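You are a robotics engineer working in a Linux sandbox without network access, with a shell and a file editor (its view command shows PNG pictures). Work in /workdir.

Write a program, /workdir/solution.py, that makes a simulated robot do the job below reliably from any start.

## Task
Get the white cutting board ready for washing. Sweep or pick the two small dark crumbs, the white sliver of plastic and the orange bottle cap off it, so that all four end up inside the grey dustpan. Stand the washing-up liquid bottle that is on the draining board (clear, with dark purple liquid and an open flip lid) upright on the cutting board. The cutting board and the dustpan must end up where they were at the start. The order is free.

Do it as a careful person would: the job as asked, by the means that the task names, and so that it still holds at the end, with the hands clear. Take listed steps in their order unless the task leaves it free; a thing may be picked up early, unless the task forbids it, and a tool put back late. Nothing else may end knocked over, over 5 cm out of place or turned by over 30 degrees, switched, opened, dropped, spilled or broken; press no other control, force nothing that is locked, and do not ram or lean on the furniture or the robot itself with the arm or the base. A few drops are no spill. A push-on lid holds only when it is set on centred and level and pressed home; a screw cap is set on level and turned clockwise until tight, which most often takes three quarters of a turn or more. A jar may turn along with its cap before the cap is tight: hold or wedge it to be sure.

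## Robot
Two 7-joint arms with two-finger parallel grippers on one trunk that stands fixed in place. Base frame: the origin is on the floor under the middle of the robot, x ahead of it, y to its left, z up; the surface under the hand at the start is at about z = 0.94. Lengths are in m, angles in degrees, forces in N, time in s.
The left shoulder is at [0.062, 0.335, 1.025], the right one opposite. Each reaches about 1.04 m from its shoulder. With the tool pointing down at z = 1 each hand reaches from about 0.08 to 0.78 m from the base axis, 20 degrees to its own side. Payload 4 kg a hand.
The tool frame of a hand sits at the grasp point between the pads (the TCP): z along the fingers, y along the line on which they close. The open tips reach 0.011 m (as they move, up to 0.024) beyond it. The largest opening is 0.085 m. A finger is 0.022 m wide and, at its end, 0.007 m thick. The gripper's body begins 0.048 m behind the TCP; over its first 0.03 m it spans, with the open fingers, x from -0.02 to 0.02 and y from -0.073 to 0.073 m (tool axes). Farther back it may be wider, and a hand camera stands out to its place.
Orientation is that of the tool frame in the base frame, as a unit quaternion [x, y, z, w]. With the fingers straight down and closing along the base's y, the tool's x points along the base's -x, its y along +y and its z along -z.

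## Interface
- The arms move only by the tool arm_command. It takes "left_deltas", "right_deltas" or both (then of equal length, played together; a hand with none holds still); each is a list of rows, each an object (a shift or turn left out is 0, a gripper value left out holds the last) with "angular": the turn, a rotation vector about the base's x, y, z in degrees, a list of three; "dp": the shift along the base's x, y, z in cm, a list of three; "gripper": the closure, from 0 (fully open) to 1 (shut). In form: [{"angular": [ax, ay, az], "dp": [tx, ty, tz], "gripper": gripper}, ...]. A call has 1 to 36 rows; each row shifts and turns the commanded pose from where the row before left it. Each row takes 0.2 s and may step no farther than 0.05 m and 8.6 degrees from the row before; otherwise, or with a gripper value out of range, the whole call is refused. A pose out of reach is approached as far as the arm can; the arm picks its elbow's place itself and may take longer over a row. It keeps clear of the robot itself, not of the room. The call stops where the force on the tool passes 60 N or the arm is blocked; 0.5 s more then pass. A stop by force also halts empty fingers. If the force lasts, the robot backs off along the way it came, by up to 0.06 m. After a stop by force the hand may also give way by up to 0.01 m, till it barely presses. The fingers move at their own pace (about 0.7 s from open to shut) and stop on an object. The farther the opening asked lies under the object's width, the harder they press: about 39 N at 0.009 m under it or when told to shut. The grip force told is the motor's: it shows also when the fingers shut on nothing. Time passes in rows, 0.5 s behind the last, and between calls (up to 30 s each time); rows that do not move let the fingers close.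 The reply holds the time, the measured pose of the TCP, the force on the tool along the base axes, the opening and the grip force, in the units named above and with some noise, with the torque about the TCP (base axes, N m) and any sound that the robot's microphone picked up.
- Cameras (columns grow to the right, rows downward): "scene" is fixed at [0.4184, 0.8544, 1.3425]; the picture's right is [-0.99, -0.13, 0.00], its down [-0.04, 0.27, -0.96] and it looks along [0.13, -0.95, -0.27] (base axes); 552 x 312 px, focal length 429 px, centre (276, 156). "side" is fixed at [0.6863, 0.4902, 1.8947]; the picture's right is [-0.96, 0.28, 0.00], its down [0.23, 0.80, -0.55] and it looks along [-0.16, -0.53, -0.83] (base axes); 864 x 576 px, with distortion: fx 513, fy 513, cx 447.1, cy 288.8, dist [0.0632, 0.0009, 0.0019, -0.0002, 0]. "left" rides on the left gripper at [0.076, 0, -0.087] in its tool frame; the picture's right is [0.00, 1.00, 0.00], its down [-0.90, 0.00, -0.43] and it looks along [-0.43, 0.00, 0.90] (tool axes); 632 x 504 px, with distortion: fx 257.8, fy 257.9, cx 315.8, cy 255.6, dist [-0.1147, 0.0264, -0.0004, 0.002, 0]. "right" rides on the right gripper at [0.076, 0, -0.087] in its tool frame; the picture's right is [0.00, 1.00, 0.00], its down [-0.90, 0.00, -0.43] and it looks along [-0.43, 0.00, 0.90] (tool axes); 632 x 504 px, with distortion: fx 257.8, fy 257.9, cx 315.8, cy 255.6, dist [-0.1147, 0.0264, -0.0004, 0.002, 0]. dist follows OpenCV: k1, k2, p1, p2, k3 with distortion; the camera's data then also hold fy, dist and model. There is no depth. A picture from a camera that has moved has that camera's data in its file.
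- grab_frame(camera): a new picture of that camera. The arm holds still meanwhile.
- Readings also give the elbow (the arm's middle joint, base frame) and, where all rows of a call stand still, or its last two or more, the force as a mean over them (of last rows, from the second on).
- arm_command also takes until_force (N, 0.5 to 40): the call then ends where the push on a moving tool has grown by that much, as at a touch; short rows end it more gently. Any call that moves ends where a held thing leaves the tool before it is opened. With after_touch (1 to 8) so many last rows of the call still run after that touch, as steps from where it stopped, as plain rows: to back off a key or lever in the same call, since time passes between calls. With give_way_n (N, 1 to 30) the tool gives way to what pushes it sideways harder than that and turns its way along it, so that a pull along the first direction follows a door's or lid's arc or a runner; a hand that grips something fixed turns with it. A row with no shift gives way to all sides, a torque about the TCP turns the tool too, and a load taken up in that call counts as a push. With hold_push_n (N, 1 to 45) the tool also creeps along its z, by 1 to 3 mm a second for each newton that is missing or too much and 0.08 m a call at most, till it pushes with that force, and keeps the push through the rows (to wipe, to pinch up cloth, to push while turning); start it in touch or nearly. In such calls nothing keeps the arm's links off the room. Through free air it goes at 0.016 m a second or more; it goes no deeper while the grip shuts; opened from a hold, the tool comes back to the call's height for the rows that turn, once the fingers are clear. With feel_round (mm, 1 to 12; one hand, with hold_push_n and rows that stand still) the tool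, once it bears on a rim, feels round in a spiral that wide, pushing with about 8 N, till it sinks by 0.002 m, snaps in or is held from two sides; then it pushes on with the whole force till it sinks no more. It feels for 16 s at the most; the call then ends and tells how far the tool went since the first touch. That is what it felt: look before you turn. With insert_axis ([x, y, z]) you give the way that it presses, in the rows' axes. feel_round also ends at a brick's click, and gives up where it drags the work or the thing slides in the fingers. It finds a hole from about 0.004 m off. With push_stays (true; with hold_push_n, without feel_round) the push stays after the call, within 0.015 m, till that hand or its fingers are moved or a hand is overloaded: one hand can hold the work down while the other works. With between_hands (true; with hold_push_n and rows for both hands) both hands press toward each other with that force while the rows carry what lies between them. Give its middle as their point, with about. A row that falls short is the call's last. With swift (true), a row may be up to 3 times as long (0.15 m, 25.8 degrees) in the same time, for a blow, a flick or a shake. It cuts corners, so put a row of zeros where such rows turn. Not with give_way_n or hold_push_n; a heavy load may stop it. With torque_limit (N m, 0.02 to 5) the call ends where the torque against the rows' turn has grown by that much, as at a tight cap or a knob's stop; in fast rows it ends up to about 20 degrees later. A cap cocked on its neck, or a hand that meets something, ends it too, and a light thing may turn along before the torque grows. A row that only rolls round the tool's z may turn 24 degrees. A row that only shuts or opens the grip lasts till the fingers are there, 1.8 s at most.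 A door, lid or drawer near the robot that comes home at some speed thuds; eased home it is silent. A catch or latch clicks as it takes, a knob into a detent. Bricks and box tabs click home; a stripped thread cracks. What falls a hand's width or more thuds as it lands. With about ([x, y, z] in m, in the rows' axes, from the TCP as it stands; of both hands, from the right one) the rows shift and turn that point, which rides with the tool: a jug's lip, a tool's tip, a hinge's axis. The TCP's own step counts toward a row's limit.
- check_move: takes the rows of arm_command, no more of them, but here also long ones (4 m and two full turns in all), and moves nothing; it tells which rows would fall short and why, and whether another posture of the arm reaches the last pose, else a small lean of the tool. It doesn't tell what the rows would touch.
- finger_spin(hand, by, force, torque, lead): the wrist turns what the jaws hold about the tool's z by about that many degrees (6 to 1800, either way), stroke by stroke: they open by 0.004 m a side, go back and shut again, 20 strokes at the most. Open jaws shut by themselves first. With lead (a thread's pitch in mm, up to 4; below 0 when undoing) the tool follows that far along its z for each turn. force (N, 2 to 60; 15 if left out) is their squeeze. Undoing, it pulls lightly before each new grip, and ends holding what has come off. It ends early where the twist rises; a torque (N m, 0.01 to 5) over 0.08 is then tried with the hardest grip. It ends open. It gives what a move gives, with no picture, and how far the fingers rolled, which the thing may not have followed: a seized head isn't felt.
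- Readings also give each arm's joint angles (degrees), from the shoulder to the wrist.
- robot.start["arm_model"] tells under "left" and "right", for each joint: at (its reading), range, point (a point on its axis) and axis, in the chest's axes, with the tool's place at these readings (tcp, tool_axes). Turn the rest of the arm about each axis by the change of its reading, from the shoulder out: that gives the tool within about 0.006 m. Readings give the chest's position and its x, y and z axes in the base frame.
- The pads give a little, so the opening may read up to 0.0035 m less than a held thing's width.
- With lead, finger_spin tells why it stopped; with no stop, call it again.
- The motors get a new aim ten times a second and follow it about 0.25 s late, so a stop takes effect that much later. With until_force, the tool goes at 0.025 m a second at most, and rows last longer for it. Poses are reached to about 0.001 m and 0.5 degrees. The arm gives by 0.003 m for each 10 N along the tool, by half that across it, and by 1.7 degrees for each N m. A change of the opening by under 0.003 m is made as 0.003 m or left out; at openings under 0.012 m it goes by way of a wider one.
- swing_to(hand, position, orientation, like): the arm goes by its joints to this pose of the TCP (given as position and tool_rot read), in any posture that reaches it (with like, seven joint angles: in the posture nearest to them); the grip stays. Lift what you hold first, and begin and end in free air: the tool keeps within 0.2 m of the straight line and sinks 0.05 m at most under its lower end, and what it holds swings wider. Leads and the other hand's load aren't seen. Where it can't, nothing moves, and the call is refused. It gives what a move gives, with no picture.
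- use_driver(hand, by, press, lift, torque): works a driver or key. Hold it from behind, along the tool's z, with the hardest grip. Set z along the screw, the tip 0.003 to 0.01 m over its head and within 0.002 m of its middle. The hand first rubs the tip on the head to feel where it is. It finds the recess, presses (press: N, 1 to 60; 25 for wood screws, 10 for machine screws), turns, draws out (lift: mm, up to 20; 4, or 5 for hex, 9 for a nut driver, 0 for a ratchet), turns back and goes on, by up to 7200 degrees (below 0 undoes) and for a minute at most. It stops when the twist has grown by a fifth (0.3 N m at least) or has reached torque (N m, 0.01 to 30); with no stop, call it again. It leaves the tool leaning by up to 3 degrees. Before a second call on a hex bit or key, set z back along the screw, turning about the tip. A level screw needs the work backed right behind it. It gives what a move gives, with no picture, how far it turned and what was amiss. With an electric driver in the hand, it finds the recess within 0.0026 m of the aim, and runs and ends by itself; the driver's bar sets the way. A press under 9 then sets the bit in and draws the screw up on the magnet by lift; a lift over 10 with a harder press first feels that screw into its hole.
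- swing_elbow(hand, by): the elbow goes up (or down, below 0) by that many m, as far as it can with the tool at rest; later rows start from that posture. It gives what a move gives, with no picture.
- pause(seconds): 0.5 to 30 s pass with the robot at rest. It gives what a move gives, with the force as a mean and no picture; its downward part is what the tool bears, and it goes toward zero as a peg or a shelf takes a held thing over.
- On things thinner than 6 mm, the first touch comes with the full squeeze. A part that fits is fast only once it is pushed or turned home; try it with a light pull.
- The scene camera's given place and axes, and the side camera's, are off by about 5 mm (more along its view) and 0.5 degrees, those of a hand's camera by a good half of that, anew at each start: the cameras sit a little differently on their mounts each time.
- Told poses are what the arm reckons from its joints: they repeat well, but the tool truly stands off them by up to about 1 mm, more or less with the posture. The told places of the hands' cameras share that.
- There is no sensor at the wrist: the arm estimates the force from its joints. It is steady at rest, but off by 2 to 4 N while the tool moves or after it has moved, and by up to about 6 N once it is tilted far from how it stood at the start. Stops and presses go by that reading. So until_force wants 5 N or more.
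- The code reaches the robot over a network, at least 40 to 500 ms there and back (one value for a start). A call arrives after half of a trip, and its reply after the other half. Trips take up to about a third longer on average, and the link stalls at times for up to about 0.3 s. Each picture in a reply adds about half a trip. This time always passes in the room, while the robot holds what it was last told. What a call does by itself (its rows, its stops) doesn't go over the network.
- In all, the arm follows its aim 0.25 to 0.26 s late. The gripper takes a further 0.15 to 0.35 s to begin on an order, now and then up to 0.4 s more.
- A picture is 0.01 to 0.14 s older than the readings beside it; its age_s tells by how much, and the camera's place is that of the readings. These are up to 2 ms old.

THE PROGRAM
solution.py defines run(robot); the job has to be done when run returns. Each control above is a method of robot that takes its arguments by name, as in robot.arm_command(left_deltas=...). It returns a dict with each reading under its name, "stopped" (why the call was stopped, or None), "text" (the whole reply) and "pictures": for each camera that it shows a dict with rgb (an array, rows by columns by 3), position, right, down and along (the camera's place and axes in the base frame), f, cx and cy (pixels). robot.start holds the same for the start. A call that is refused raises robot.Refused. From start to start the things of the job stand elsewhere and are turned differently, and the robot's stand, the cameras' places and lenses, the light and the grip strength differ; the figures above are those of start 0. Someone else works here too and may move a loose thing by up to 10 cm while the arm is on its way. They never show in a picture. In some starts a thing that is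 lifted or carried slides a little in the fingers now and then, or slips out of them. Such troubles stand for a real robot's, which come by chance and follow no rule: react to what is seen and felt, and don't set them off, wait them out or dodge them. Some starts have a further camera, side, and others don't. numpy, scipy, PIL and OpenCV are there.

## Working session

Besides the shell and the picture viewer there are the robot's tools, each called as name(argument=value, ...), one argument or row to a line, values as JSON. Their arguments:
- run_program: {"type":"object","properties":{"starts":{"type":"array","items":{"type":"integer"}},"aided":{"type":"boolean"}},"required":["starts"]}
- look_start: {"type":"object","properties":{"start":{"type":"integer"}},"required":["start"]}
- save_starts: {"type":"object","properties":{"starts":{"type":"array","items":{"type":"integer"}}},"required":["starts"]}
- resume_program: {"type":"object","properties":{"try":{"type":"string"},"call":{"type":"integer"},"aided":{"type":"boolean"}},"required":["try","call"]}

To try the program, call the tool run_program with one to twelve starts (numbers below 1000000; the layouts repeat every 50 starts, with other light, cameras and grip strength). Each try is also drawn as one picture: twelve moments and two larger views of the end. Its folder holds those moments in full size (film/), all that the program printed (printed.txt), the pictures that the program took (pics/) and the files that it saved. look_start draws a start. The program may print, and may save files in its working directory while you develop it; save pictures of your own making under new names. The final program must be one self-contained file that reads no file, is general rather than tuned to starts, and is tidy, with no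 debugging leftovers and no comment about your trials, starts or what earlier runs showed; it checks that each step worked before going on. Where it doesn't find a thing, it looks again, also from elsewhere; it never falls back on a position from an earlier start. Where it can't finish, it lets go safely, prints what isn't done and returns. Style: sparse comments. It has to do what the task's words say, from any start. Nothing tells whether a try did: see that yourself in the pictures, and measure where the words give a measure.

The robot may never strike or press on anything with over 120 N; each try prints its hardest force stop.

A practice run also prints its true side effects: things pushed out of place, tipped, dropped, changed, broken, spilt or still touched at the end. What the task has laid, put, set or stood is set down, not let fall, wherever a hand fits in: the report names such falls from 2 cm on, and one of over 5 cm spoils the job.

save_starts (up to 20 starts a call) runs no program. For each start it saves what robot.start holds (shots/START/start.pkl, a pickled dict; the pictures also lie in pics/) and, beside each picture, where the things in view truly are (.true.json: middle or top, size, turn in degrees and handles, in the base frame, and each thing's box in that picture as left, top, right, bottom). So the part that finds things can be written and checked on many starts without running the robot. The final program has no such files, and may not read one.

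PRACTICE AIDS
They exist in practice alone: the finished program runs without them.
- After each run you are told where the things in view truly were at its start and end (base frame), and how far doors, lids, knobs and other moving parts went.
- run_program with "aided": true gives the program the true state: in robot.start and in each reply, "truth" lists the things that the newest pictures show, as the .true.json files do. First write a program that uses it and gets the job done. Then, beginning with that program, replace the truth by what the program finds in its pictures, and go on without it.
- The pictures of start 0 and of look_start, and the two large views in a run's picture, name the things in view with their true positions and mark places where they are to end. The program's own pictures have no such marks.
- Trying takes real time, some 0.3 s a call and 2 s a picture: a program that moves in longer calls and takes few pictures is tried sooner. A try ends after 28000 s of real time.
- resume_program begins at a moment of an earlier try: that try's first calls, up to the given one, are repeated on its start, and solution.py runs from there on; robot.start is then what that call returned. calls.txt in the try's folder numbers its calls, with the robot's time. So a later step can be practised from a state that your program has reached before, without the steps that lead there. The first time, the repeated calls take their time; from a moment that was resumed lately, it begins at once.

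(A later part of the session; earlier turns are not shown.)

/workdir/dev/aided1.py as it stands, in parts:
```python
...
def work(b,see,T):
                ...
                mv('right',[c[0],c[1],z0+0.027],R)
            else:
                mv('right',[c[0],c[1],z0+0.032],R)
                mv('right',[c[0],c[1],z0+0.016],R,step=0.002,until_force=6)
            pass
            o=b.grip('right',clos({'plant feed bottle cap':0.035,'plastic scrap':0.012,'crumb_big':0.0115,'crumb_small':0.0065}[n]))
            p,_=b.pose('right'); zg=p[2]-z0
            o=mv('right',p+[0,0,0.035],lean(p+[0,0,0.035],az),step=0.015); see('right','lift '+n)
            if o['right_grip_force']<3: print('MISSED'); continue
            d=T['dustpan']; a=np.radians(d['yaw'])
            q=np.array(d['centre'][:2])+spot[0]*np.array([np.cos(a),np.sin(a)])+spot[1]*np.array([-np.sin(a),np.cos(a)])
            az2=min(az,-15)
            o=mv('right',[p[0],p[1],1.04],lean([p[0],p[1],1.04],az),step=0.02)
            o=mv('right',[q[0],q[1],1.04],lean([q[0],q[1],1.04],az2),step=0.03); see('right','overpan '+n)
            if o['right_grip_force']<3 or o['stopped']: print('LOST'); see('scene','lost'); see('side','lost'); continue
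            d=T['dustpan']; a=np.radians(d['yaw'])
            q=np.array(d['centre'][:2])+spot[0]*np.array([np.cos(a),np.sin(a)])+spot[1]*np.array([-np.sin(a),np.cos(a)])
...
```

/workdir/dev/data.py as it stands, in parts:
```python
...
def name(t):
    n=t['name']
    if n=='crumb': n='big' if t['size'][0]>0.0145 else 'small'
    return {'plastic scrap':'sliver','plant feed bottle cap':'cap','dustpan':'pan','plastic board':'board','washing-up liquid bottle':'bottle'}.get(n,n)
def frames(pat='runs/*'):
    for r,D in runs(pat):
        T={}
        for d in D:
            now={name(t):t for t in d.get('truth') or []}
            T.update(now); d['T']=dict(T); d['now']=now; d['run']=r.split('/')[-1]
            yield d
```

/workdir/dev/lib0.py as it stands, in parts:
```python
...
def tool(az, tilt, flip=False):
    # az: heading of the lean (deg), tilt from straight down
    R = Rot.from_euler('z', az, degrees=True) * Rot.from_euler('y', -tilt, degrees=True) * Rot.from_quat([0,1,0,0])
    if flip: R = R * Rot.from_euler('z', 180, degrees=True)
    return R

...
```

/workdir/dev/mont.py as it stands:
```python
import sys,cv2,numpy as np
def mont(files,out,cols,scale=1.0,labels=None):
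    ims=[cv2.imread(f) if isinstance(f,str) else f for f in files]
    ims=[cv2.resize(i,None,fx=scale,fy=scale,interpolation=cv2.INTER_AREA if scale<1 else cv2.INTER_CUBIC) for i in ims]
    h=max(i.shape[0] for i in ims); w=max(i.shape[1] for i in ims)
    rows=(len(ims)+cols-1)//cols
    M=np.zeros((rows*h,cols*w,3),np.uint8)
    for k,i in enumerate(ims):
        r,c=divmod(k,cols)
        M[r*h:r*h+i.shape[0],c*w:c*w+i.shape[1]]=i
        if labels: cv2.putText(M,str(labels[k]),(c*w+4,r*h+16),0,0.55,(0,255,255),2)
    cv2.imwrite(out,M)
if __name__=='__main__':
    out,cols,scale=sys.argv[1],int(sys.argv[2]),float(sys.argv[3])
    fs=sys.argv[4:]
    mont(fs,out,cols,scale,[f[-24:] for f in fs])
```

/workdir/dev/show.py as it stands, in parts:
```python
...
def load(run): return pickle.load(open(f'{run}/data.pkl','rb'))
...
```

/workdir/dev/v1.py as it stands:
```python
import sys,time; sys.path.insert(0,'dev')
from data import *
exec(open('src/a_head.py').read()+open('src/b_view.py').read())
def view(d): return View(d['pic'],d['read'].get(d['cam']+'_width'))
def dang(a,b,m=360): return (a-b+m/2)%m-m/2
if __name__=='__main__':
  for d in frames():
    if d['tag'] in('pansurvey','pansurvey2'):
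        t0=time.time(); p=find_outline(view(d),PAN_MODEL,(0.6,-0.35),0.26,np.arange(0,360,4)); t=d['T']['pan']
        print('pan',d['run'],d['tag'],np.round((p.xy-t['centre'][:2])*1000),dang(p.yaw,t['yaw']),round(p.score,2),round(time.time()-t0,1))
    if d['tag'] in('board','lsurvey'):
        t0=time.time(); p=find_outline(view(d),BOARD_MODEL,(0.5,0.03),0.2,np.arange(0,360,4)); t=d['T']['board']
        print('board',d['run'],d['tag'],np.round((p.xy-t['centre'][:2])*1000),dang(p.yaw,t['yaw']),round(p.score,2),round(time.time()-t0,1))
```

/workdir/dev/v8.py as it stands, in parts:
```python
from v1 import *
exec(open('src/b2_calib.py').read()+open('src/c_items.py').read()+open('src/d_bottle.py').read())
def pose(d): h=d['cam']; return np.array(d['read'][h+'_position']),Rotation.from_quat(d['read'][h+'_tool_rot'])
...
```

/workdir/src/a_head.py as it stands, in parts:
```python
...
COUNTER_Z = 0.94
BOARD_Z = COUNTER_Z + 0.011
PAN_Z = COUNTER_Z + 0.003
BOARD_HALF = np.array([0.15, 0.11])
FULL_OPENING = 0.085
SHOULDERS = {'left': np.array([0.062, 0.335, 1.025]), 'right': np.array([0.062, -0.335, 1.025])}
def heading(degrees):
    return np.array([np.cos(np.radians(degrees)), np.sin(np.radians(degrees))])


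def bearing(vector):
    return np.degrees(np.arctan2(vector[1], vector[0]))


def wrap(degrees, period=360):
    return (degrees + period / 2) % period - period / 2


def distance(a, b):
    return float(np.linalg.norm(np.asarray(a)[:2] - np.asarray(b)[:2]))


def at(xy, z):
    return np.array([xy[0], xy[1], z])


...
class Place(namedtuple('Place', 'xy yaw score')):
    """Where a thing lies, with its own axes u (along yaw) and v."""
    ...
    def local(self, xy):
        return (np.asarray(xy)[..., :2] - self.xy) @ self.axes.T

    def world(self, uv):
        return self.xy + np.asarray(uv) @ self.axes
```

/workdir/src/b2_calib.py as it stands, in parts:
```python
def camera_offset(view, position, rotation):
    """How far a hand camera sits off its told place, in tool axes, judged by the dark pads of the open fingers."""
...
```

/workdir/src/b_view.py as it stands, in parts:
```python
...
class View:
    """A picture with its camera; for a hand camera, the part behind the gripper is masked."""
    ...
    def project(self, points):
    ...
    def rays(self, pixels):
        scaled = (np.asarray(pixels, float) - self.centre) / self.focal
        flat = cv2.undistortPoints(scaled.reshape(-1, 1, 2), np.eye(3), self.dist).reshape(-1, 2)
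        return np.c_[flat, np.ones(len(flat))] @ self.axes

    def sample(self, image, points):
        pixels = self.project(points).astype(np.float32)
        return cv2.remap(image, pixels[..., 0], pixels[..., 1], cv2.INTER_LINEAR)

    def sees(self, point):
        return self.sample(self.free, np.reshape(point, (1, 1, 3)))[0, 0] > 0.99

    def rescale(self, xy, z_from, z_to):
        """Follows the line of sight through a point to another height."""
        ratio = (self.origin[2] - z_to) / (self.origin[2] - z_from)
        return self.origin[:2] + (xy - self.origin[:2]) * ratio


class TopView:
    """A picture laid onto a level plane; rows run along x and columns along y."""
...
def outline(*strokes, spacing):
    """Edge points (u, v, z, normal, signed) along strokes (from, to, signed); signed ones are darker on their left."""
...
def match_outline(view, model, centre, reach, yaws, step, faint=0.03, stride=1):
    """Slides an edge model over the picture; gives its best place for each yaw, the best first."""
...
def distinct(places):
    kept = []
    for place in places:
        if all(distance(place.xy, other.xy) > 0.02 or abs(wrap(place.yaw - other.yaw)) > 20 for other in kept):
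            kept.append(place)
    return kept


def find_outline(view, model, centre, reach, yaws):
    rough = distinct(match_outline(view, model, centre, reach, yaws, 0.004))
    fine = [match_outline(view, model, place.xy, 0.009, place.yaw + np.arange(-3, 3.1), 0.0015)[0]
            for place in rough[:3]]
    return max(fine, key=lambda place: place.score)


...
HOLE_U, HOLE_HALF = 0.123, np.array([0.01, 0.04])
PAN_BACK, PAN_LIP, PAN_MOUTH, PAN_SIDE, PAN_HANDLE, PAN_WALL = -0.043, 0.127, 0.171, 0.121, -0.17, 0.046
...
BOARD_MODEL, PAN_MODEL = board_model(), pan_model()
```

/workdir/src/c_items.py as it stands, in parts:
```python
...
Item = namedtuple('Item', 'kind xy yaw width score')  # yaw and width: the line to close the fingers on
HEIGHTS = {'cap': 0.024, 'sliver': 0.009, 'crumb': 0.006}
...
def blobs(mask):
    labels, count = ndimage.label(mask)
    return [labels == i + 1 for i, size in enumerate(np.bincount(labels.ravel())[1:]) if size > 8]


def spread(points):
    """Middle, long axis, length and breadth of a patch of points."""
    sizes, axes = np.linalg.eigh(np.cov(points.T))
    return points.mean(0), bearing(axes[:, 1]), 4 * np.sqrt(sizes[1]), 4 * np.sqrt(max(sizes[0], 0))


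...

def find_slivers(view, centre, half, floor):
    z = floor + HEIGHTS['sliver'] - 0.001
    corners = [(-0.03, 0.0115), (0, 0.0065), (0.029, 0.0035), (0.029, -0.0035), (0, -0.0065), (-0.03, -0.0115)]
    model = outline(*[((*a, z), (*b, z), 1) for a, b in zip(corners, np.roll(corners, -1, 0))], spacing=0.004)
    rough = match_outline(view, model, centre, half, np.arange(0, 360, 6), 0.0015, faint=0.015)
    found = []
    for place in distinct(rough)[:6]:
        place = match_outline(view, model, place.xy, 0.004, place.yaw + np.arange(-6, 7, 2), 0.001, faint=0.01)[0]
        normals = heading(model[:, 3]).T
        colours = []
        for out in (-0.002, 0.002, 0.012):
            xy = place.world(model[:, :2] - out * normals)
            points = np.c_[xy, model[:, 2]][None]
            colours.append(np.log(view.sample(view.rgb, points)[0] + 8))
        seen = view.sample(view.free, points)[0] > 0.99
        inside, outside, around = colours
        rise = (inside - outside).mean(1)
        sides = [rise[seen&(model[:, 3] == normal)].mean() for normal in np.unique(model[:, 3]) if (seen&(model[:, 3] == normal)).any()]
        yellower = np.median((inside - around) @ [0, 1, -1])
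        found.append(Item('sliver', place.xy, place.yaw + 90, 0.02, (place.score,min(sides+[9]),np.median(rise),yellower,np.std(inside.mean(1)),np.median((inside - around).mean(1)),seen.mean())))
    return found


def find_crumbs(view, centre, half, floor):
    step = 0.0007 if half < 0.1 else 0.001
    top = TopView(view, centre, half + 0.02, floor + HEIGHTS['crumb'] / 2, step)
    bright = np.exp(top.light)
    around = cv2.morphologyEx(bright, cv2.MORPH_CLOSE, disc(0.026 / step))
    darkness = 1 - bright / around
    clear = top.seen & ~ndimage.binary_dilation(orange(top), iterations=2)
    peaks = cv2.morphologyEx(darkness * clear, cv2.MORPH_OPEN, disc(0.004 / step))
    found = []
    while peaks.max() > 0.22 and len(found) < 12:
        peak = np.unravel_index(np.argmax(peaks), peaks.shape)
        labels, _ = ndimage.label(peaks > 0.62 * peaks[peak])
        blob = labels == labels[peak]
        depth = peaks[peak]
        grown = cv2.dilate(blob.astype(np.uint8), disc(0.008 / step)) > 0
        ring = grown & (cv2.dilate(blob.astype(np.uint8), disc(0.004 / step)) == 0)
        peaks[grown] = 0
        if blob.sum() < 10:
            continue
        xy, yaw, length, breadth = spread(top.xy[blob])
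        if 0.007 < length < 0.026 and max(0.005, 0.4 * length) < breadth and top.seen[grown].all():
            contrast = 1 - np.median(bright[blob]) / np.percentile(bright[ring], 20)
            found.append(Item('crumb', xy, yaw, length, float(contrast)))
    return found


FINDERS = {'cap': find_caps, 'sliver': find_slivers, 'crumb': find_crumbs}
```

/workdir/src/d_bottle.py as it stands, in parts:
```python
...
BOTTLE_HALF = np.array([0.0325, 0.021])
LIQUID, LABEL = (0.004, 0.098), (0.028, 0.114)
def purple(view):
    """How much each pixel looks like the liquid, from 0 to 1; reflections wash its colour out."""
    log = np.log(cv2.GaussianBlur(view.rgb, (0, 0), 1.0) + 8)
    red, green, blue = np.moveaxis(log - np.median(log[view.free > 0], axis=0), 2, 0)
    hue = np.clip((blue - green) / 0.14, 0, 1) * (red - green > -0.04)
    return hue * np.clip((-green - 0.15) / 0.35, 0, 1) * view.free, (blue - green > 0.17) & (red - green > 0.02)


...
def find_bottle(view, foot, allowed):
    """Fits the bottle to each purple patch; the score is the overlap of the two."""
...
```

```bash
cd /workdir && python - <<'E'
s=open('src/c_items.py').read()
a=s.index("def find_slivers"); b=s.index('def find_crumbs')
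s=s[:a]+'''def find_slivers(view, centre, half, floor):
    """The sliver is a wedge that is lighter than its own shade on every side."""
    z = floor + HEIGHTS['sliver'] - 0.001
    corners = [(-0.03, 0.0115), (0, 0.0065), (0.029, 0.0035), (0.029, -0.0035), (0, -0.0065), (-0.03, -0.0115)]
    model = outline(*[((*a, z), (*b, z), 1) for a, b in zip(corners, np.roll(corners, -1, 0))], spacing=0.004)
    inward = heading(model[:, 3]).T
    found = []
    for place in distinct(match_outline(view, model, centre, half, np.arange(0, 360, 6), 0.0015, faint=0.015))[:6]:
        place = match_outline(view, model, place.xy, 0.004, place.yaw + np.arange(-6, 7, 2), 0.001, faint=0.01)[0]
        rings = np.array([np.c_[place.world(model[:, :2] + depth * inward), model[:, 2]]
                          for depth in (0.002, -0.002, -0.012)])
        inside, outside, around = np.log(view.sample(view.rgb, rings) + 8)
        seen = view.sample(view.free, rings)[1] > 0.99
        if place.score > 0.6 and seen.mean() > 0.85 and np.median((inside - around) @ [0, 1, -1]) > -0.015:
            rise = min(ndimage.mean((inside - outside).mean(1)[seen], *side_labels(model[seen, 3])))
            if rise > 0.085:
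                found.append(Item('sliver', place.xy, place.yaw + 90, 0.02, float(rise)))
    return found


'''+s[b:]
s=s.replace("rise = min(ndimage.mean((inside - outside).mean(1)[seen], *side_labels(model[seen, 3])))","rise = min((inside - outside)[seen & (model[:, 3] == side)].mean() for side in set(model[seen, 3]))")
s=s.replace("        depth = peaks[peak]\n","").replace("Item('crumb', xy, yaw, length,","Item('crumb', xy, yaw, length + 0.0017,")
open('src/c_items.py','w').write(s)
s=open('src/d_bottle.py').read()
s+='''def liquid_dip(view, bottle_xy):
    """Slope of the line of sight down to the far edge of the liquid's surface in a held bottle."""
    liquid, _ = purple(view)
    col = int(view.project(at(bottle_xy, view.origin[2] - 0.1))[0])
    band = ndimage.grey_opening(liquid[:, col - 25:col + 26], size=(9, 9))
    rows = np.nonzero((band > 0.3).mean(1) > 0.4)[0]
    if len(rows) < 5:
        return None
    ray = view.rays([[col, rows[0]]])[0]
    return -ray[2] / np.hypot(ray[0], ray[1])


'''
open('src/d_bottle.py','w').write(s)
E
cat > dev/v10.py <<'E'
from v8 import *
from mont import mont
out=[];lab=[]
for d in frames('runs/00[789]*'):
    if d['cam'] in('left','right') and d['tag'].startswith(('gripped','lifted','carried','slid')):
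        v=view(d); p,R=pose(d); t=d['T']['bottle']; s=liquid_dip(v,p[:2])
        if d['tag']=='gripped': s0=s; far=(v.origin[2]-COUNTER_Z-LIQUID[1])/s; z0=p[2]-t['centre'][2]; print('\n',d['run'],'far %.3f'%far,end=': '); continue
        print('%s/%.0f'%('%.0f'%((s-s0)*far*1000) if s else None,(p[2]-t['centre'][2]-z0)*1000),end=' ')
        if d['tag'].startswith('slid'):
            im=np.clip(v.rgb[150:450,200:430,::-1],0,255).astype(np.uint8).copy(); cv2.drawContours(im,cv2.findContours((purple(v)[0][150:450,200:430]>0.3).astype(np.uint8),cv2.RETR_LIST,cv2.CHAIN_APPROX_NONE)[0],-1,(0,255,0),1); out.append(im)
mont(out[:14],'dev/m1.png',7,0.9)
E
python dev/v10.py
```

```text
 007_start1 far 0.095: 0/1 2/1 
 007_start14 far 0.100: 23/23 22/25 
 007_start29 far 0.095: 0/0 -1/1 
 007_start5 far 0.101: -2/1 -1/0 
 008_start11 far 0.099: 0/0 1/1 
 008_start13 far 0.107: 1/1 0/0 
 008_start17 far 0.091: -1/0 -0/0 
 008_start19 far 0.095: 1/0 2/1 
 008_start2 far 0.100: 0/0 1/0 
 008_start22 far 0.099: 1/0 -0/-0 
 008_start26 far 0.105: -1/0 0/1 
 008_start7 far 0.102: -1/0 -1/0 
 009_start17 far 0.092: 
 009_start2 far 0.100: 23/36 31/43 4/6 8/10 14/15 
 009_start7 far 0.103: 
```

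View /workdir/dev/m1.png

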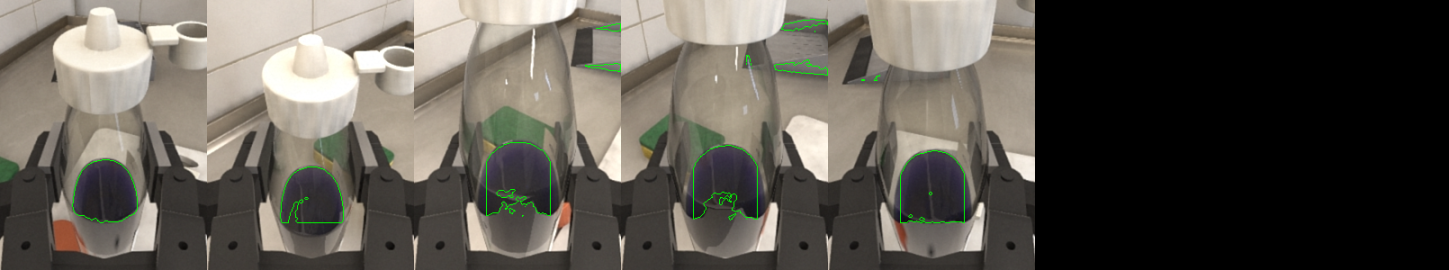

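```bash
cd /workdir && cat > src/e_hand.py <<'E'
# ---------------------------------------------------------------- hands

TIP = 0.024  # top-down moves steer this point, where the shut fingers end


class Trouble(Exception):
    pass


def pointing(azimuth, tilt, flipped=False):
    """The tool tilted from straight down toward the azimuth; flipped, its camera is on the upper side."""
    turns = Rotation.from_euler('ZY', [azimuth, 180 - tilt], degrees=True)
    return turns * Rotation.from_euler('z', 180 * flipped, degrees=True)


class Hand:
    def __init__(self, robot, name):
        self.robot, self.name = robot, name
        self.side = 1 if name == 'left' else -1
        self.shoulder = SHOULDERS[name]
        self.readings = robot.start
        self.offsets = []

    @property
    def position(self):
        return np.array(self.readings[self.name + '_position'])

    @property
    def rotation(self):
        return Rotation.from_quat(self.readings[self.name + '_tool_rot'])

    @property
    def opening(self):
        return self.readings[self.name + '_width']

    @property
    def tip(self):
        return self.position + self.rotation.apply([0, 0, TIP])

    def look(self):
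        view = View(self.robot.grab_frame(camera=self.name)['pictures'][self.name], self.opening)
        if self.opening > FULL_OPENING - 0.001:
            offset = camera_offset(view, self.position, self.rotation)
            self.offsets += [] if offset is None else [offset]
        if self.offsets:
            view.origin += self.rotation.apply(np.median(self.offsets, axis=0))
        return view

    def command(self, rows, **options):
        for first in range(0, len(rows), 36):
            self.readings = self.robot.arm_command(**{self.name + '_deltas': rows[first:first + 36]}, **options)
            if self.readings['stopped']:
                return self.readings['stopped']
        return None

    def rows(self, poses, step):
        rows, position, rotation = [], self.position, self.rotation
        for next_position, next_rotation in poses:
            shift, turn = next_position - position, (next_rotation * rotation.inv()).as_rotvec(degrees=True)
            count = int(max(1, np.ceil(np.linalg.norm(shift) / step), np.ceil(np.linalg.norm(turn) / 8.3)))
            rows += [{'dp': (100 * shift / count).tolist(), 'angular': (turn / count).tolist()} for _ in range(count)]
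            position, rotation = next_position, next_rotation
        return rows

    def go(self, *poses, step=0.04, opening=None):
        """Moves through free air; False where a held thing was lost on the way."""
        rows = self.rows(poses, step)
        if opening is not None:
            rows[-1]['gripper'] = 1 - opening / FULL_OPENING
        stop = self.command(rows)
        if stop and 'held thing' in stop:
            return False
        if stop or np.linalg.norm(self.position - poses[-1][0]) > 0.015:
            raise Trouble(f'the {self.name} hand could not get where it should ({stop or "out of reach"})')
        return True

    def shift(self, by, step=0.02):
        return self.go((self.position + by, self.rotation), step=step)

    def touch_down(self, most):
        """Sinks until it meets something; tells whether it did."""
        rows = self.rows([(self.position - [0, 0, most], self.rotation)], 0.002)
        return self.command(rows, until_force=6) is not None

    def set_opening(self, opening):
        self.command([{'gripper': float(np.clip(1 - opening / FULL_OPENING, 0, 1))}])

    def swing(self, position, rotation, like):
        self.readings = self.robot.swing_to(hand=self.name, position=list(position),
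                                            orientation=rotation.as_quat().tolist(), like=like)
        if self.readings['stopped']:
            raise Trouble(f'the {self.name} arm was stopped ({self.readings["stopped"]})')

    def reaches(self, position, rotation):
        along = rotation.apply([0, 0, 1])
        wrist = position - 0.31 * along - self.shoulder
        span = np.linalg.norm(wrist)
        if span > 0.715:
            return False
        rise = np.arcsin(wrist[2] / span) - np.arccos(np.clip((span ** 2 - 0.0778) / (0.628 * span), -1, 1))
        return np.degrees(rise + np.arcsin(-along[2])) < 110

    def downward(self, point, azimuth, aim=(0, 0, TIP)):
        """The pose that puts the tool's point `aim` there, leaning outward no more than the reach demands."""
        outward = heading(bearing(point - self.shoulder))
        for lean in np.radians(np.arange(0, 50, 0.5)):
            rotation = Rotation.from_rotvec(lean * np.array([outward[1], -outward[0], 0])) * pointing(azimuth, 0)
            position = point - rotation.apply(aim)
            if self.reaches(position, rotation):
                return position, rotation
        raise Trouble('a place is out of reach')

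    def azimuths(self, xy):
        """The turns about the vertical that the right wrist has there."""
        radial = bearing(xy[:2] - self.shoulder[:2])
        return radial - 200, radial - 10

    @property
    def azimuth(self):
        x, y, z, w = (self.rotation * pointing(0, 0).inv()).as_quat()
        middle = np.mean(self.azimuths(self.tip))
        return middle + wrap(2 * np.degrees(np.arctan2(z, w)) - middle)

    def travel(self, tips, azimuth, step=0.04, opening=None):
        """Takes the finger tips along a line of points, turning to the azimuth on the way."""
        tips = np.array([self.tip, *tips])
        lengths = np.r_[0, np.cumsum(np.linalg.norm(np.diff(tips, axis=0), axis=1) + 1e-6)]
        count = int(np.ceil(max(lengths[-1] / (0.9 * step), abs(azimuth - self.azimuth) / 7.5)))
        poses = []
        for share in np.linspace(0, 1, count + 1)[1:]:
            tip = np.array([np.interp(share * lengths[-1], lengths, tips[:, i]) for i in range(3)])
            turn = min(self.azimuth + share * (azimuth - self.azimuth), self.azimuths(tip)[1] + 3)
            poses.append(self.downward(tip, turn))
        return self.go(*poses, step=step, opening=opening)


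E
cat > src/f_scene.py <<'E'
# ---------------------------------------------------------------- what lies where

def box_distance(place, half, xy):
    """Distance to a rectangle's rim, below 0 inside."""
    beyond = np.abs(place.local(xy)) - half
    return np.linalg.norm(np.maximum(beyond, 0), axis=-1) + np.minimum(beyond.max(-1), 0)


def patch(radius, step=0.005):
    points = np.moveaxis(np.mgrid[-radius:radius + 1e-9:step, -radius:radius + 1e-9:step], 0, -1).reshape(-1, 2)
    return points[np.linalg.norm(points, axis=1) <= radius + 1e-9]


def route(start, goal, penalty):
    """The cheapest way with at most one corner, as points 5 mm apart."""
    corners = (start + goal) / 2 + patch(distance(start, goal) / 2 + 0.06, 0.02)
    shares = np.linspace(0, 1, 60)[:, None, None]
    costs = sum(np.linalg.norm(corners - end, axis=1) * (1 + penalty(end + shares * (corners - end))).mean(0)
                for end in (start, goal))
    corner = corners[np.argmin(costs)]
    return np.vstack([np.linspace(a, b, int(distance(a, b) / 0.005) + 2)[1:]
                      for a, b in ((start, corner), (corner, goal))])


class Scene:
    def __init__(self):
        self.board = self.pan = self.bottle = self.sponge = None

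    def on_counter(self, xy):
        x, y = np.moveaxis(np.asarray(xy) - self.board.xy, -1, 0)
        return (x > -0.2) & (x < 0.42) & (y > -0.68) & (y < 0.42)

    def board_distance(self, xy):
        return box_distance(self.board, BOARD_HALF, xy)

    def hole_distance(self, xy):
        return box_distance(self.board._replace(xy=self.board.world([HOLE_U, 0])), HOLE_HALF, xy)

    def sponge_distance(self, xy):
        return box_distance(self.sponge, SPONGE_HALF, xy) if self.sponge else np.ones(np.shape(xy)[:-1])

    def pan_distance(self, xy, front=PAN_MOUTH):
        tray = self.pan._replace(xy=self.pan.world([(PAN_BACK + front) / 2, 0]))
        return box_distance(tray, [(front - PAN_BACK) / 2, PAN_SIDE], xy)

    def in_pan(self, xy):
        return self.pan_distance(xy, PAN_LIP) < 0

    def floor(self, xy):
        """The height that a loose thing there rests on."""
        return np.select([self.board_distance(xy) < 0, self.pan_distance(xy) < 0], [BOARD_Z, PAN_Z], COUNTER_Z)

    def relief(self, xy):
        """The height that a finger meets there."""
        u, v = np.moveaxis(self.pan.local(xy), -1, 0)
        handle = (u > PAN_HANDLE - 0.005) & (u < PAN_BACK) & (np.abs(v) < 0.016)
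        wall = (self.pan_distance(xy) < 0.003) & ((np.abs(v) > PAN_SIDE - 0.006) | (u < PAN_BACK + 0.016))
        wall_z = COUNTER_Z + np.interp(u, [0.015, PAN_MOUTH], [PAN_WALL, 0.003])
        return np.select([handle, wall, self.sponge_distance(xy) < 0],
                         [COUNTER_Z + 0.064, wall_z, COUNTER_Z + 0.032], self.floor(xy))

    def litter_penalty(self, xy):
        """Keeps litter away from places where it would be hard to pick up again."""
        u, v = np.moveaxis(self.pan.local(xy), -1, 0)
        handle = (u > PAN_HANDLE - 0.03) & (u < PAN_BACK + 0.02) & (np.abs(v) < 0.045)
        rim = (self.pan_distance(xy) < 0.02) & (self.pan_distance(xy, PAN_LIP) > -0.015)
        return (60 * (self.hole_distance(xy) < 0.025) + 20 * handle + 20 * (self.sponge_distance(xy) < 0.04) + 4 * rim
                + 3 * (np.abs(self.board_distance(xy)) < 0.015) + 60 * (xy[..., 0] < self.board.xy[0] - 0.11))

    def bottle_penalty(self, xy):
        return (200 * np.clip(1 - self.sponge_distance(xy) / 0.07, 0, 1) + 3 * (np.abs(self.board_distance(xy)) < 0.04)
                + 100 * (self.pan_distance(xy) < 0.08) + 100 * (xy[..., 0] < self.board.xy[0] - 0.13))


E
cat >> src/d_bottle.py <<'E'
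SPONGE_HALF = np.array([0.047, 0.032])


def find_sponge(view, centre):
    top = TopView(view, centre, 0.4, COUNTER_Z + 0.032, 0.003)
    red, green, blue = np.moveaxis(top.log - np.median(top.log[top.seen], axis=0), 2, 0)
    for blob in blobs(ndimage.binary_opening(top.seen & (green - red > 0.25) & (green - blue > 0.05))):
        xy, yaw, length, breadth = spread(top.xy[blob])
        if 0.06 < length < 0.14 and 0.04 < breadth < 0.1:
            return Place(xy, yaw, 1)
    return None


E
cat > src/g_job.py <<'E'
# ---------------------------------------------------------------- the job

LITTER = {'cap': 1, 'sliver': 1, 'crumb': 2}
OPENINGS = {'cap': 0.066, 'sliver': 0.04, 'crumb': 0.033}
SQUEEZES = {'cap': 0.007, 'sliver': 0.008, 'crumb': 0.0055}  # crumbs break under the full squeeze
PLAY = {'cap': 0.003, 'sliver': 0.016, 'crumb': 0.007}
SPOTS = {'cap': (0.03, 0.05), 'sliver': (0.03, -0.05), 'crumb': (0.04, 0)}
LEFT_LOOKS = [((0.33, 0.28, 1.27), 5, 35), ((0.36, 0.18, 1.27), -12, 45), ((0.33, 0.33, 1.25), 10, 12)]
LEFT_READY = np.array([0.33, 0.33, 1.25]), pointing(10, 15)
LEFT_PARK = np.array([0.24, 0.56, 1.25]), pointing(65, 0)
RIGHT_READY = np.array([0.42, -0.3, 1.2]), pointing(-10, 10)
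GRIP_HEIGHT, LIFT = 0.11, 0.026


class Job:
    def __init__(self, robot):
        self.robot = robot
        self.left, self.right = Hand(robot, 'left'), Hand(robot, 'right')
        self.scene = Scene()
        self.stowed = []
        self.tried = []
        self.bottle_stands = False

    # ------------------------------------------------------------ looking

    def survey_left(self):
        """Finds the bottle and the sponge with the left hand's camera, at first also the board."""
        scene, hand = self.scene, self.left
        scene.bottle = None
        hand.go((at(hand.position, 1.26), hand.rotation), opening=FULL_OPENING)
        for position, azimuth, tilt in LEFT_LOOKS:
            hand.go((np.array(position), pointing(azimuth, tilt)))
            view = hand.look()
            if scene.board is None:
                board = find_outline(view, BOARD_MODEL, (0.52, 0.03), 0.22, np.arange(0, 360, 4))
                scene.board = board if board.score > 0.45 else None
            if scene.board:
                scene.sponge = find_sponge(view, scene.board.xy) or scene.sponge
                scene.bottle = scene.bottle or self.spot_bottle(view)
            if scene.bottle:
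                return
        if scene.board is None:
            raise Trouble('the cutting board was not found')

    def spot_bottle(self, view, least=0.38):
        bottle = find_bottle(view, COUNTER_Z, self.scene.on_counter)
        if bottle and self.scene.board_distance(bottle.xy) < 0.01:
            bottle = find_bottle(view, BOARD_Z, self.scene.on_counter)
        return bottle if bottle and bottle.score > least else None

    def hop(self, tip, azimuth, opening):
        """Takes the empty right hand there, above everything on the way."""
        hand, bottle = self.right, self.scene.bottle
        start, height = hand.tip, COUNTER_Z + 0.085
        if distance(start, tip) < 0.04 and abs(azimuth - hand.azimuth) < 30:
            height = 0
        elif bottle and min(distance(p, bottle.xy) for p in np.linspace(start, tip, 20)[1:-1]) < 0.13:
            height = COUNTER_Z + 0.24
        if start[2] < height - 0.01:
            hand.travel([at(start, height)], hand.azimuth)
        over = [at(tip, height)] if tip[2] < height else []
        hand.travel(over + [tip], azimuth, opening=opening)

    def look_down(self, xy, away, azimuth=None):
        """Looks at a place on the counter from that far, or from higher up where the bottle is near."""
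        hand, bottle = self.right, self.scene.bottle
        low, high = hand.azimuths(xy)
        azimuth = np.clip(0 if azimuth is None else azimuth, low, high - 5)
        if bottle and distance(xy + 0.04 * heading(azimuth), bottle.xy) < 0.15:
            away = max(away, 0.36)
        position, rotation = hand.downward(at(xy, COUNTER_Z), azimuth, (0.076 - 0.148 * away, 0, 0.989 * away - 0.087))
        self.hop(position + rotation.apply([0, 0, TIP]), azimuth, FULL_OPENING)
        return hand.look()

    def find_pan(self):
        board = self.scene.board
        for offset, azimuth in (((0.1, -0.38), -15), ((0.2, -0.3), -50), ((0, -0.38), -40)):
            view = self.look_down(board.xy + offset, 0.4, azimuth)
            pan = find_outline(view, PAN_MODEL, board.xy + (0.1, -0.38), 0.28, np.arange(0, 360, 4))
            if pan.score > 0.45:
                self.scene.pan = pan
                return
        raise Trouble('the dustpan was not found')

    def look_into_pan(self, azimuth=None):
        for _ in range(3):
            pan = self.scene.pan
            view = self.look_down(pan.world([0.06, 0]), 0.26, azimuth)
            pan = find_outline(view, PAN_MODEL, pan.xy, 0.03, pan.yaw + np.arange(-8, 9, 4))
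            if pan.score > 0.45:
                self.scene.pan = pan
                return view
            self.find_pan()
        raise Trouble('the dustpan cannot be made out')

    def look_at_board(self):
        for away in (0.26, 0.34):
            board = self.scene.board
            view = self.look_down(board.xy, away)
            board = find_outline(view, BOARD_MODEL, board.xy, 0.12, board.yaw + np.arange(-32, 33, 4))
            if board.score > 0.4:
                self.scene.board = board
                break
        return view

    def litter_in(self, view, centre, half, kinds=LITTER):
        """The litter that a picture shows round a place, the surest first."""
        scene, found = self.scene, []
        floor = float(scene.floor(centre))
        for kind in kinds:
            for item in sorted(FINDERS[kind](view, centre, half, floor), key=lambda item: -item.score):
                level = float(scene.floor(item.xy))
                item = item._replace(xy=view.rescale(item.xy, floor, level))
                if scene.on_counter(item.xy) and (kind != 'crumb' or self.is_crumb(item)):
                    found.append(item)
        return found

    def is_crumb(self, item):
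        scene = self.scene
        if scene.hole_distance(item.xy) < 0.002 or scene.relief(item.xy) > scene.floor(item.xy) + 0.002:
            return False
        return item.score > (0.2 if scene.pan_distance(item.xy) < -0.012 else 0.35)

    def missing(self):
        return [kind for kind, count in LITTER.items() if sum(item.kind == kind for item in self.stowed) < count]

    def search_views(self, dropped_at):
        """Pictures with the place that each covers, from the likeliest place to the least."""
        scene = self.scene
        yield self.look_into_pan(), scene.pan.world([0.06, 0]), 0.16
        yield self.look_at_board(), scene.board.xy, 0.18
        if dropped_at is not None:
            for azimuth in (0, -100):
                yield self.look_down(dropped_at, 0.22, azimuth), dropped_at, 0.14
        for azimuth in (-100, -170):
            yield self.look_into_pan(azimuth), scene.pan.world([0.06, 0]), 0.16
        grid = [scene.board.xy + (x, y) for x in (-0.08, 0.08, 0.23) for y in (0.2, 0, -0.2, -0.4)]
        for xy in sorted(grid, key=lambda xy: distance(xy, scene.board.xy if dropped_at is None else dropped_at)):
            yield self.look_down(xy, 0.28), xy, 0.16

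    def next_litter(self, dropped_at):
        """Counts what is in the pan and gives a thing that is not, or None."""
        self.stowed, loose = [], []
        for number, (view, centre, half) in enumerate(self.search_views(dropped_at)):
            for item in self.litter_in(view, centre, half):
                if not self.scene.in_pan(item.xy):
                    loose += [item] if self.tries(item) < 5 else []
                elif all(other.kind != item.kind or distance(other.xy, item.xy) > 0.012 for other in self.stowed):
                    self.stowed.append(item)
            wanted = [item for item in loose if item.kind in self.missing()
                      or (item.kind == 'crumb' and self.scene.board_distance(item.xy) < -0.01)]
            if number > 0 and (wanted or not self.missing()):
                return min(wanted, key=lambda item: (list(LITTER).index(item.kind), -item.score), default=None)
        return None

    def tries(self, item):
        return sum(other.kind == item.kind and distance(other.xy, item.xy) < 0.008 for other in self.tried)

    # ------------------------------------------------------------ litter

    def plan_grip(self, item):
        """Place and azimuth for the fingers, so that they come down beside the item and on nothing else."""
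        scene, (low, high) = self.scene, self.right.azimuths(item.xy)
        floor, half = float(scene.floor(item.xy)), OPENINGS[item.kind] / 2
        fingers = np.array([(x, side * y) for x in np.linspace(-0.013, 0.013, 7) for side in (-1, 1)
                            for y in np.linspace(item.width / 2, half + 0.01, 5)])
        body = np.array([(x, y) for x in (-0.1, -0.05, 0.04) for y in (-0.05, 0, 0.05)] + [(0, -0.08), (0, 0.08)])
        line = None if item.yaw is None else item.yaw + (0, 0, 25, -25, 90)[self.tries(item)] * (item.kind == 'crumb')
        options = []
        for azimuth in np.arange(low, high, 3):
            for aside in np.linspace(-1, 1, 5):
                grip = Place(item.xy + aside * PLAY[item.kind] * heading(azimuth), azimuth, 0)
                cost = abs(azimuth - high + 45) / 200 + abs(aside) / 2
                cost += 0 if line is None else abs(wrap(azimuth + 90 - line, 180)) / 15
                cost += 80 * np.mean(scene.relief(grip.world(fingers)) > floor + 0.004)
                if scene.bottle and np.linalg.norm(grip.world(body) - scene.bottle.xy, axis=1).min() < 0.055:
                    continue
                options.append(grip._replace(score=cost))
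        if not options:
            raise Trouble(f'the {item.kind} lies too near the bottle')
        return min(options, key=lambda grip: grip.score)

    def look_closely(self, item):
        near = self.litter_in(self.right.look(), item.xy, 0.05, [item.kind])
        near = [other for other in near if distance(other.xy, item.xy) < 0.04]
        return min(near, key=lambda other: distance(other.xy, item.xy), default=None)

    def pick(self, item):
        """Lifts the item; gives the height of the finger tips over its underside, or None."""
        hand = self.right
        for _ in range(4):
            grip, floor = self.plan_grip(item), float(self.scene.floor(item.xy))
            self.hop(at(grip.xy, max(floor + 0.05, COUNTER_Z + 0.06)), grip.yaw, OPENINGS[item.kind])
            seen = self.look_closely(item)
            if seen is None or distance(seen.xy, item.xy) < 0.008:
                break
            item = seen
        if seen is None:
            self.tried.append(item)
            return None
        item, grip = seen, self.plan_grip(seen)
        self.tried.append(item)
        if abs(grip.yaw - hand.azimuth) > 15:
            self.hop(at(grip.xy, hand.tip[2]), grip.yaw, OPENINGS[item.kind])
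        hand.travel([at(grip.xy, floor + 0.035), at(grip.xy, floor + 0.028)], grip.yaw, step=0.02)
        if item.kind == 'cap':
            if hand.touch_down(hand.tip[2] - floor - 0.003) and hand.tip[2] > floor + 0.01:
                return None
        else:
            hand.touch_down(hand.tip[2] - floor + 0.008)
            if hand.tip[2] > floor + 0.004:
                return None
        height = hand.tip[2] - floor
        asked = max(item.width - SQUEEZES[item.kind], 0.0055)
        hand.set_opening(asked)
        if hand.opening < asked + 0.0015 and asked > 0.0095:
            asked = max(0.5 * asked, 0.0055)
            hand.set_opening(asked)
        if not hand.travel([at(hand.tip, BOARD_Z + 0.028)], hand.azimuth, step=0.015):
            return None
        if hand.opening < asked + 0.0015:
            left_behind = self.look_closely(item)
            if item.kind != 'crumb' or (left_behind and distance(left_behind.xy, item.xy) < 0.025):
                return None
        return height

    def free_spot(self, kind):
        spots = np.array([(u, v) for u in np.arange(0.01, 0.071, 0.01) for v in np.arange(-0.05, 0.051, 0.01)])
        cost = np.linalg.norm(spots - SPOTS[kind], axis=1)
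        for other in self.stowed:
            room = 0.033 + 0.018 * ((kind != 'crumb') + (other.kind != 'crumb'))
            cost += 10 * np.maximum(room - np.linalg.norm(spots - self.scene.pan.local(other.xy), axis=1), 0)
        return self.scene.pan.world(spots[np.argmin(cost)])

    def stow(self, item, height):
        """Carries the held item low into the pan and sets it down."""
        hand, scene = self.right, self.scene
        for _ in range(3):
            spot = self.free_spot(item.kind)
            way = route(hand.tip[:2], spot, scene.litter_penalty)
            heights = np.maximum(scene.relief(way[:, None] + patch(0.04)).max(1) + 0.014, BOARD_Z + 0.028)
            heights = ndimage.uniform_filter1d(ndimage.maximum_filter1d(heights, 7), 5)
            low, high = hand.azimuths(spot)
            if not hand.travel(np.c_[way, heights], np.clip(hand.azimuth, low, high), step=0.025):
                return
            if self.pan_is_in_place():
                break
            self.relocate_pan_while_holding()
        else:
            raise Trouble('the dustpan keeps moving')
        if not hand.travel([at(spot, PAN_Z + height + 0.016)], hand.azimuth, step=0.015):
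            return
        if hand.touch_down(0.024):
            hand.shift([0, 0, 0.002])
        hand.set_opening(hand.opening + 0.014)

    def pan_is_in_place(self):
        view, pan = self.right.look(), self.scene.pan
        shown = np.mean([view.sees(at(pan.world(point[:2]), point[2])) for point in PAN_MODEL])
        found = match_outline(view, PAN_MODEL, pan.xy, 0.012, pan.yaw + np.arange(-4, 5, 2), 0.002)[0]
        return shown < 0.15 or found.score / shown > 0.25

    def relocate_pan_while_holding(self):
        hand, pan = self.right, self.scene.pan
        hand.travel([at(hand.tip, COUNTER_Z + 0.17)], hand.azimuth, step=0.025)
        found = find_outline(hand.look(), PAN_MODEL, pan.xy, 0.14, pan.yaw + np.arange(-60, 61, 4))
        if found.score > 0.35:
            self.scene.pan = found

    def release_litter(self):
        """Sets down whatever the right hand may still hold, and lifts the hand."""
        hand = self.right
        floor = float(self.scene.floor(hand.tip[:2]))
        if hand.readings['right_grip_force'] > 3 and hand.tip[2] > floor + 0.012:
            hand.touch_down(hand.tip[2] - floor)
            hand.set_opening(hand.opening + 0.014)
        if hand.tip[2] < COUNTER_Z + 0.08:
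            hand.shift([0, 0, COUNTER_Z + 0.085 - hand.tip[2]], step=0.03)

    def clear_board(self):
        self.look_at_board()
        self.find_pan()
        dropped_at = None
        for _ in range(30):
            item = self.next_litter(dropped_at)
            if item is None:
                return
            try:
                height = self.pick(item)
                if height is not None:
                    self.stow(item, height)
            except Trouble:
                self.tried.append(item)
            dropped_at = self.right.tip[:2]
            self.release_litter()

    # ------------------------------------------------------------ bottle

    def side_pose(self, hand, xy, standoff, z):
        """The tool nearly level and facing the place, turned so that the wrist stays clear of the shoulder."""
        span = distance(xy, hand.shoulder)
        cosines = [(span ** 2 + length ** 2 - 0.34 ** 2) / (2 * span * length) for length in (0.29, 0.41)]
        turn = max(15, np.degrees(np.arccos(np.clip(min(cosines), -1, 1))))
        azimuth = bearing(xy - hand.shoulder[:2]) - hand.side * turn
        return at(xy - standoff * heading(azimuth), z), pointing(azimuth, 80, flipped=True)

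    def turn_level(self, hand):
        side = hand.side
        hand.swing((0.54, 0.22 * side, 1.3), pointing(-10 * side, 70, True), [17, -15, 0, 110, 22, 17, -24])
        hand.swing((0.56, 0.18 * side, 1.3), pointing(-38 * side, 85, True), [-9, -4, 0, 116, 77, -49, -65])

    def come_before_bottle(self, hand):
        """Comes down in front of the bottle, after a look from above."""
        scene = self.scene
        for attempt in range(6):
            hand.go((at(hand.position, max(hand.position[2], 1.26)), hand.rotation), opening=FULL_OPENING)
            aside = (0, 0, 0.07, -0.07)[attempt % 4]
            hand.go(self.side_pose(hand, scene.bottle.xy + (0, aside), 0.17, 1.26))
            bottle = self.spot_bottle(hand.look(), 0.33)
            if bottle:
                settled = not aside and distance(bottle.xy, scene.bottle.xy) < 0.025
                scene.bottle = bottle
                if settled:
                    hand.go(self.side_pose(hand, bottle.xy, 0.13, float(scene.floor(bottle.xy)) + GRIP_HEIGHT))
                    return
        raise Trouble('the bottle was lost from sight')

    def grip_bottle(self, hand):
        scene = self.scene
        for _ in range(5):
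            bottle = self.spot_bottle(hand.look(), 0.5)
            if bottle is None or distance(bottle.xy, scene.bottle.xy) > 0.025:
                scene.bottle = bottle or scene.bottle
                self.come_before_bottle(hand)
                continue
            scene.bottle, z = bottle, float(scene.floor(bottle.xy)) + GRIP_HEIGHT
            hand.go(self.side_pose(hand, bottle.xy, 0.075, z))
            bottle = self.spot_bottle(hand.look(), 0.45)
            if bottle and distance(bottle.xy, scene.bottle.xy) < 0.008:
                position, rotation = self.side_pose(hand, scene.bottle.xy, 0, z)
                hand.go((position, rotation), step=0.015)
                across = np.linalg.norm(2 * BOTTLE_HALF * (bottle.axes @ rotation.apply([0, 1, 0])[:2]))
                hand.set_opening(across - 0.002)
                hand.set_opening(0)
                if hand.opening > 0.03:
                    return
            self.back_off(hand)
        raise Trouble('the bottle could not be gripped')

    def back_off(self, hand):
        hand.set_opening(FULL_OPENING)
        along = hand.rotation.apply([0, 0, 1])
        ahead = heading(bearing(along))
        hand.shift(at(-ahead * max(0.12 - (self.scene.bottle.xy - hand.position[:2]) @ ahead, 0), 0))

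    def carry_bottle(self, hand, goal):
        """Carries the bottle low, watching it for sliding; ends at the goal, or earlier where it needs a new grip."""
        scene, start = self.scene, hand.position
        first_dip = liquid_dip(view := hand.look(), start)
        if first_dip is None:
            return 0
        far_edge = (view.origin[2] - (start[2] - GRIP_HEIGHT) - LIQUID[1]) / first_dip
        way = route(start[:2], goal, scene.bottle_penalty)
        edge = scene.board_distance(way)
        index, slid, xy = -1, 0, start[:2]
        while True:
            held = hand.go(self.side_pose(hand, xy, 0, COUNTER_Z + LIFT + GRIP_HEIGHT + slid), step=0.012)
            dip = liquid_dip(hand.look(), hand.position)
            now = slid if dip is None else (dip - first_dip) * far_edge
            astride = abs(scene.board_distance(xy)) < 0.037
            if hand.opening < 0.015 or (not astride and (not held or dip is None or now > 0.018)):
                return max(now, slid)
            if now > slid + 0.004:
                slid = now + 0.002
            elif index == len(way) - 1:
                return slid
            else:
                index = min(index + (2 if -0.02 < edge[max(index, 0)] < 0.075 else 7), len(way) - 1)
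                xy = way[index]

    def set_bottle_down(self, hand, slid):
        rest = float(self.scene.floor(hand.position[:2])) + GRIP_HEIGHT
        for _ in range(2):
            if hand.position[2] > rest + slid + 0.006:
                hand.touch_down(hand.position[2] - rest + 0.006)
        self.scene.bottle = self.scene.bottle._replace(xy=hand.position[:2])
        self.back_off(hand)

    def stand_bottle(self):
        scene = self.scene
        self.hop(RIGHT_READY[0] - [0, 0, TIP], -10, FULL_OPENING)
        self.right.go(RIGHT_READY)
        self.survey_left()
        if scene.bottle is None:
            raise Trouble('the bottle was not found')
        hand = self.left if distance(scene.bottle.xy, self.left.shoulder) > 0.56 else self.right
        self.left.go(LEFT_READY if hand is self.left else LEFT_PARK)
        self.turn_level(hand)
        self.come_before_bottle(hand)
        try:
            for _ in range(10):
                self.grip_bottle(hand)
                self.set_bottle_down(hand, self.carry_bottle(hand, scene.board.world([-0.02, 0])))
                bottle = self.spot_bottle(hand.look(), 0.55)
                if bottle and scene.board_distance(bottle.xy) < -0.05:
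                    self.bottle_stands = True
                    return
        finally:
            if 0.015 < hand.opening < 0.075:
                self.set_bottle_down(hand, 0)
            hand.shift([0, 0, max(1.26 - hand.position[2], 0)], step=0.04)

    def prepare(self):
        self.survey_left()
        self.left.go(LEFT_PARK)


def run(robot):
    job = Job(robot)
    for step in (job.prepare, job.clear_board, job.stand_bottle):
        try:
            step()
        except (Trouble, robot.Refused) as trouble:
            print('Trouble:', trouble)
            if job.scene.board is None:
                break
    for kind in job.missing():
        print(f'Not done: a {kind} is not seen in the dustpan.')
    if not job.bottle_stands:
        print('Not done: the bottle is not seen standing on the cutting board.')
E
cat > dev/rec.py <<'E'


# ======== development recorder ========
import pickle as _pk, sys as _sys, traceback as _tb, time as _time
_run = run
_LOG=None; _DATA=[]; _T={}; _LAST={}
def _f(x):
    if isinstance(x,(float,np.floating)): return '%.3f'%x
    if isinstance(x,np.ndarray): return '['+' '.join('%.4f'%v for v in x.ravel()[:3])+']' if x.size<4 else 'arr'
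    if isinstance(x,(tuple,list)): return '('+','.join(_f(v) for v in x)+')'
    if isinstance(x,(View,Hand,Job)) or callable(x): return getattr(x,'name','')
    return str(x)
def log(*a): print('%.1f'%_LAST.get('clock',0),*[_f(v) for v in a],file=_LOG,flush=True)
def _name(t):
    n=t['name']
    if n=='crumb': n='big' if t['size'][0]>0.0145 else 'small'
    return {'plastic scrap':'sliver','plant feed bottle cap':'cap','dustpan':'pan','plastic board':'board','washing-up liquid bottle':'bottle'}.get(n,n)
class _Rec:
    def __init__(s,r): s._r=r; s.start=r.start; s.Refused=r.Refused; s.n=0; _LAST.update(r.start)
    def __getattr__(s,name):
        def call(**k):
            try: o=getattr(s._r,name)(**k)
            except Exception as e: log('REFUSED',name,str(e)[:200]); raise
            s.n+=1
            who=[f.name for f in _tb.extract_stack() if hasattr(Job,f.name) and not f.name.startswith('__')]
            tag='.'.join(who[-2:])
            if name=='grab_frame':
                c=k['camera']; _DATA.append(dict(tag=tag,cam=c,pic=o['pictures'][c],truth=o.get('truth'),n=s.n,read={a:b for a,b in _LAST.items() if a.startswith(('left_','right_','clock'))}))
                log('#%d pic%d'%(s.n,len(_DATA)-1),tag)
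                for t in o.get('truth') or []:
                    n=_name(t)
                    if n in('big','small','sliver','cap','pan','board','bottle','sponge'):
                        if n in _T and np.linalg.norm(np.subtract(_T[n]['centre'],t['centre']))>0.003 and n!='bottle': log('   truth',n,np.array(t['centre']),t.get('yaw'),t.get('tilt'))
                        elif n=='bottle' and 'bottle' in tag: log('   truth',n,np.array(t['centre']),t.get('yaw'),t.get('tilt'))
                        _T[n]=t
            else:
                _LAST.update(o); h=k.get('hand') or ('left' if 'left_deltas' in k else 'right')
                log('#%d'%s.n,tag,h[0],np.array(o[h+'_position']),'w',o[h+'_width'],'g%.0f'%o[h+'_grip_force'],'F',str(o[h+'_ft_force']),'J',str([round(j) for j in o[h+'_joint angles']]),('STOP '+o['stopped'][:45]) if o['stopped'] else '',*[a for a in o if 'reach' in a])
            return o
        return call
def _trace(owner,name,args=True):
    f=owner[name] if isinstance(owner,dict) else getattr(owner,name)
    def g(*a,**k):
        try: r=f(*a,**k)
        except Trouble as e: log('  !!',name,str(e)); raise
        log('  ->',name,r); return r
    owner.__setitem__(name,g) if isinstance(owner,dict) else setattr(owner,name,g)
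for _n in('find_outline','find_bottle','find_sponge','liquid_dip'): _trace(globals(),_n)
for _n in('litter_in','next_litter','plan_grip','pick','stow','pan_is_in_place','carry_bottle'): _trace(Job,_n)
def run(robot):
    global _LOG
    _LOG=open('log.txt','w')
    try: _run(_Rec(robot))
    except Exception: _tb.print_exc(); raise
    finally: _pk.dump(_DATA,open('data.pkl','wb')); print('t',_LAST.get('clock'),'pics',len(_DATA))
E
cat > dev/build.sh <<'E'
#!/bin/sh
cd /workdir
cat src/a_head.py src/b_view.py src/b2_calib.py src/c_items.py src/d_bottle.py src/e_hand.py src/f_scene.py src/g_job.py > dev/final.py
if [ "$1" = final ]; then cp dev/final.py solution.py; else cat dev/final.py dev/rec.py $1 > solution.py; fi
python -c "import ast;ast.parse(open('solution.py').read())"
E
chmod +x dev/build.sh; dev/build.sh; python - <<'E'
import sys; sys.path.insert(0,'/workdir/dev')
exec(open('/workdir/dev/final.py').read())
from lib0 import tool
print([(pointing(*a)*tool(*a).inv()).magnitude() for a in [(10,15),(-38,85,True),(0,0)]])
import pickle
class R: start=pickle.load(open('/workdir/shots/0/start.pkl','rb'))
h=Hand(R,'right'); print(h.azimuth,h.tip,h.azimuths(h.tip))
for p in [(0.61,0.11,0.954),(0.53,0.14,0.951),(0.75,-0.4,0.943),(0.5,-0.35,1.2),(0.8,0.25,1.2)]:
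    q,r=h.downward(np.array(p),-20); print(q,np.degrees(np.arccos(-r.apply([0,0,1])[2])))
E
```

```text
[2.800651821464215e-16, 1.1188630228279524e-16, 1.2246467991473532e-16]
-0.11459152082898072 [ 0.3498 -0.1393  1.1706] (np.float64(-165.78484240590177), np.float64(24.215157594098216))
[0.60772947 0.10815623 0.97782111] 6.9999999999999725
[0.52985301 0.13985081 0.97499909] 0.4999999999991335
[ 0.74833327 -0.39984253  0.96694154] 3.99999999999995
[ 0.49937212 -0.3499785   1.22399178] 1.5000000000000442<string>:508: RuntimeWarning: invalid value encountered in arcsin
Traceback (most recent call last):
  File "<stdin>", line 9, in <module>
  File "<string>", line 518, in downward
Trouble: a place is out of reach
```

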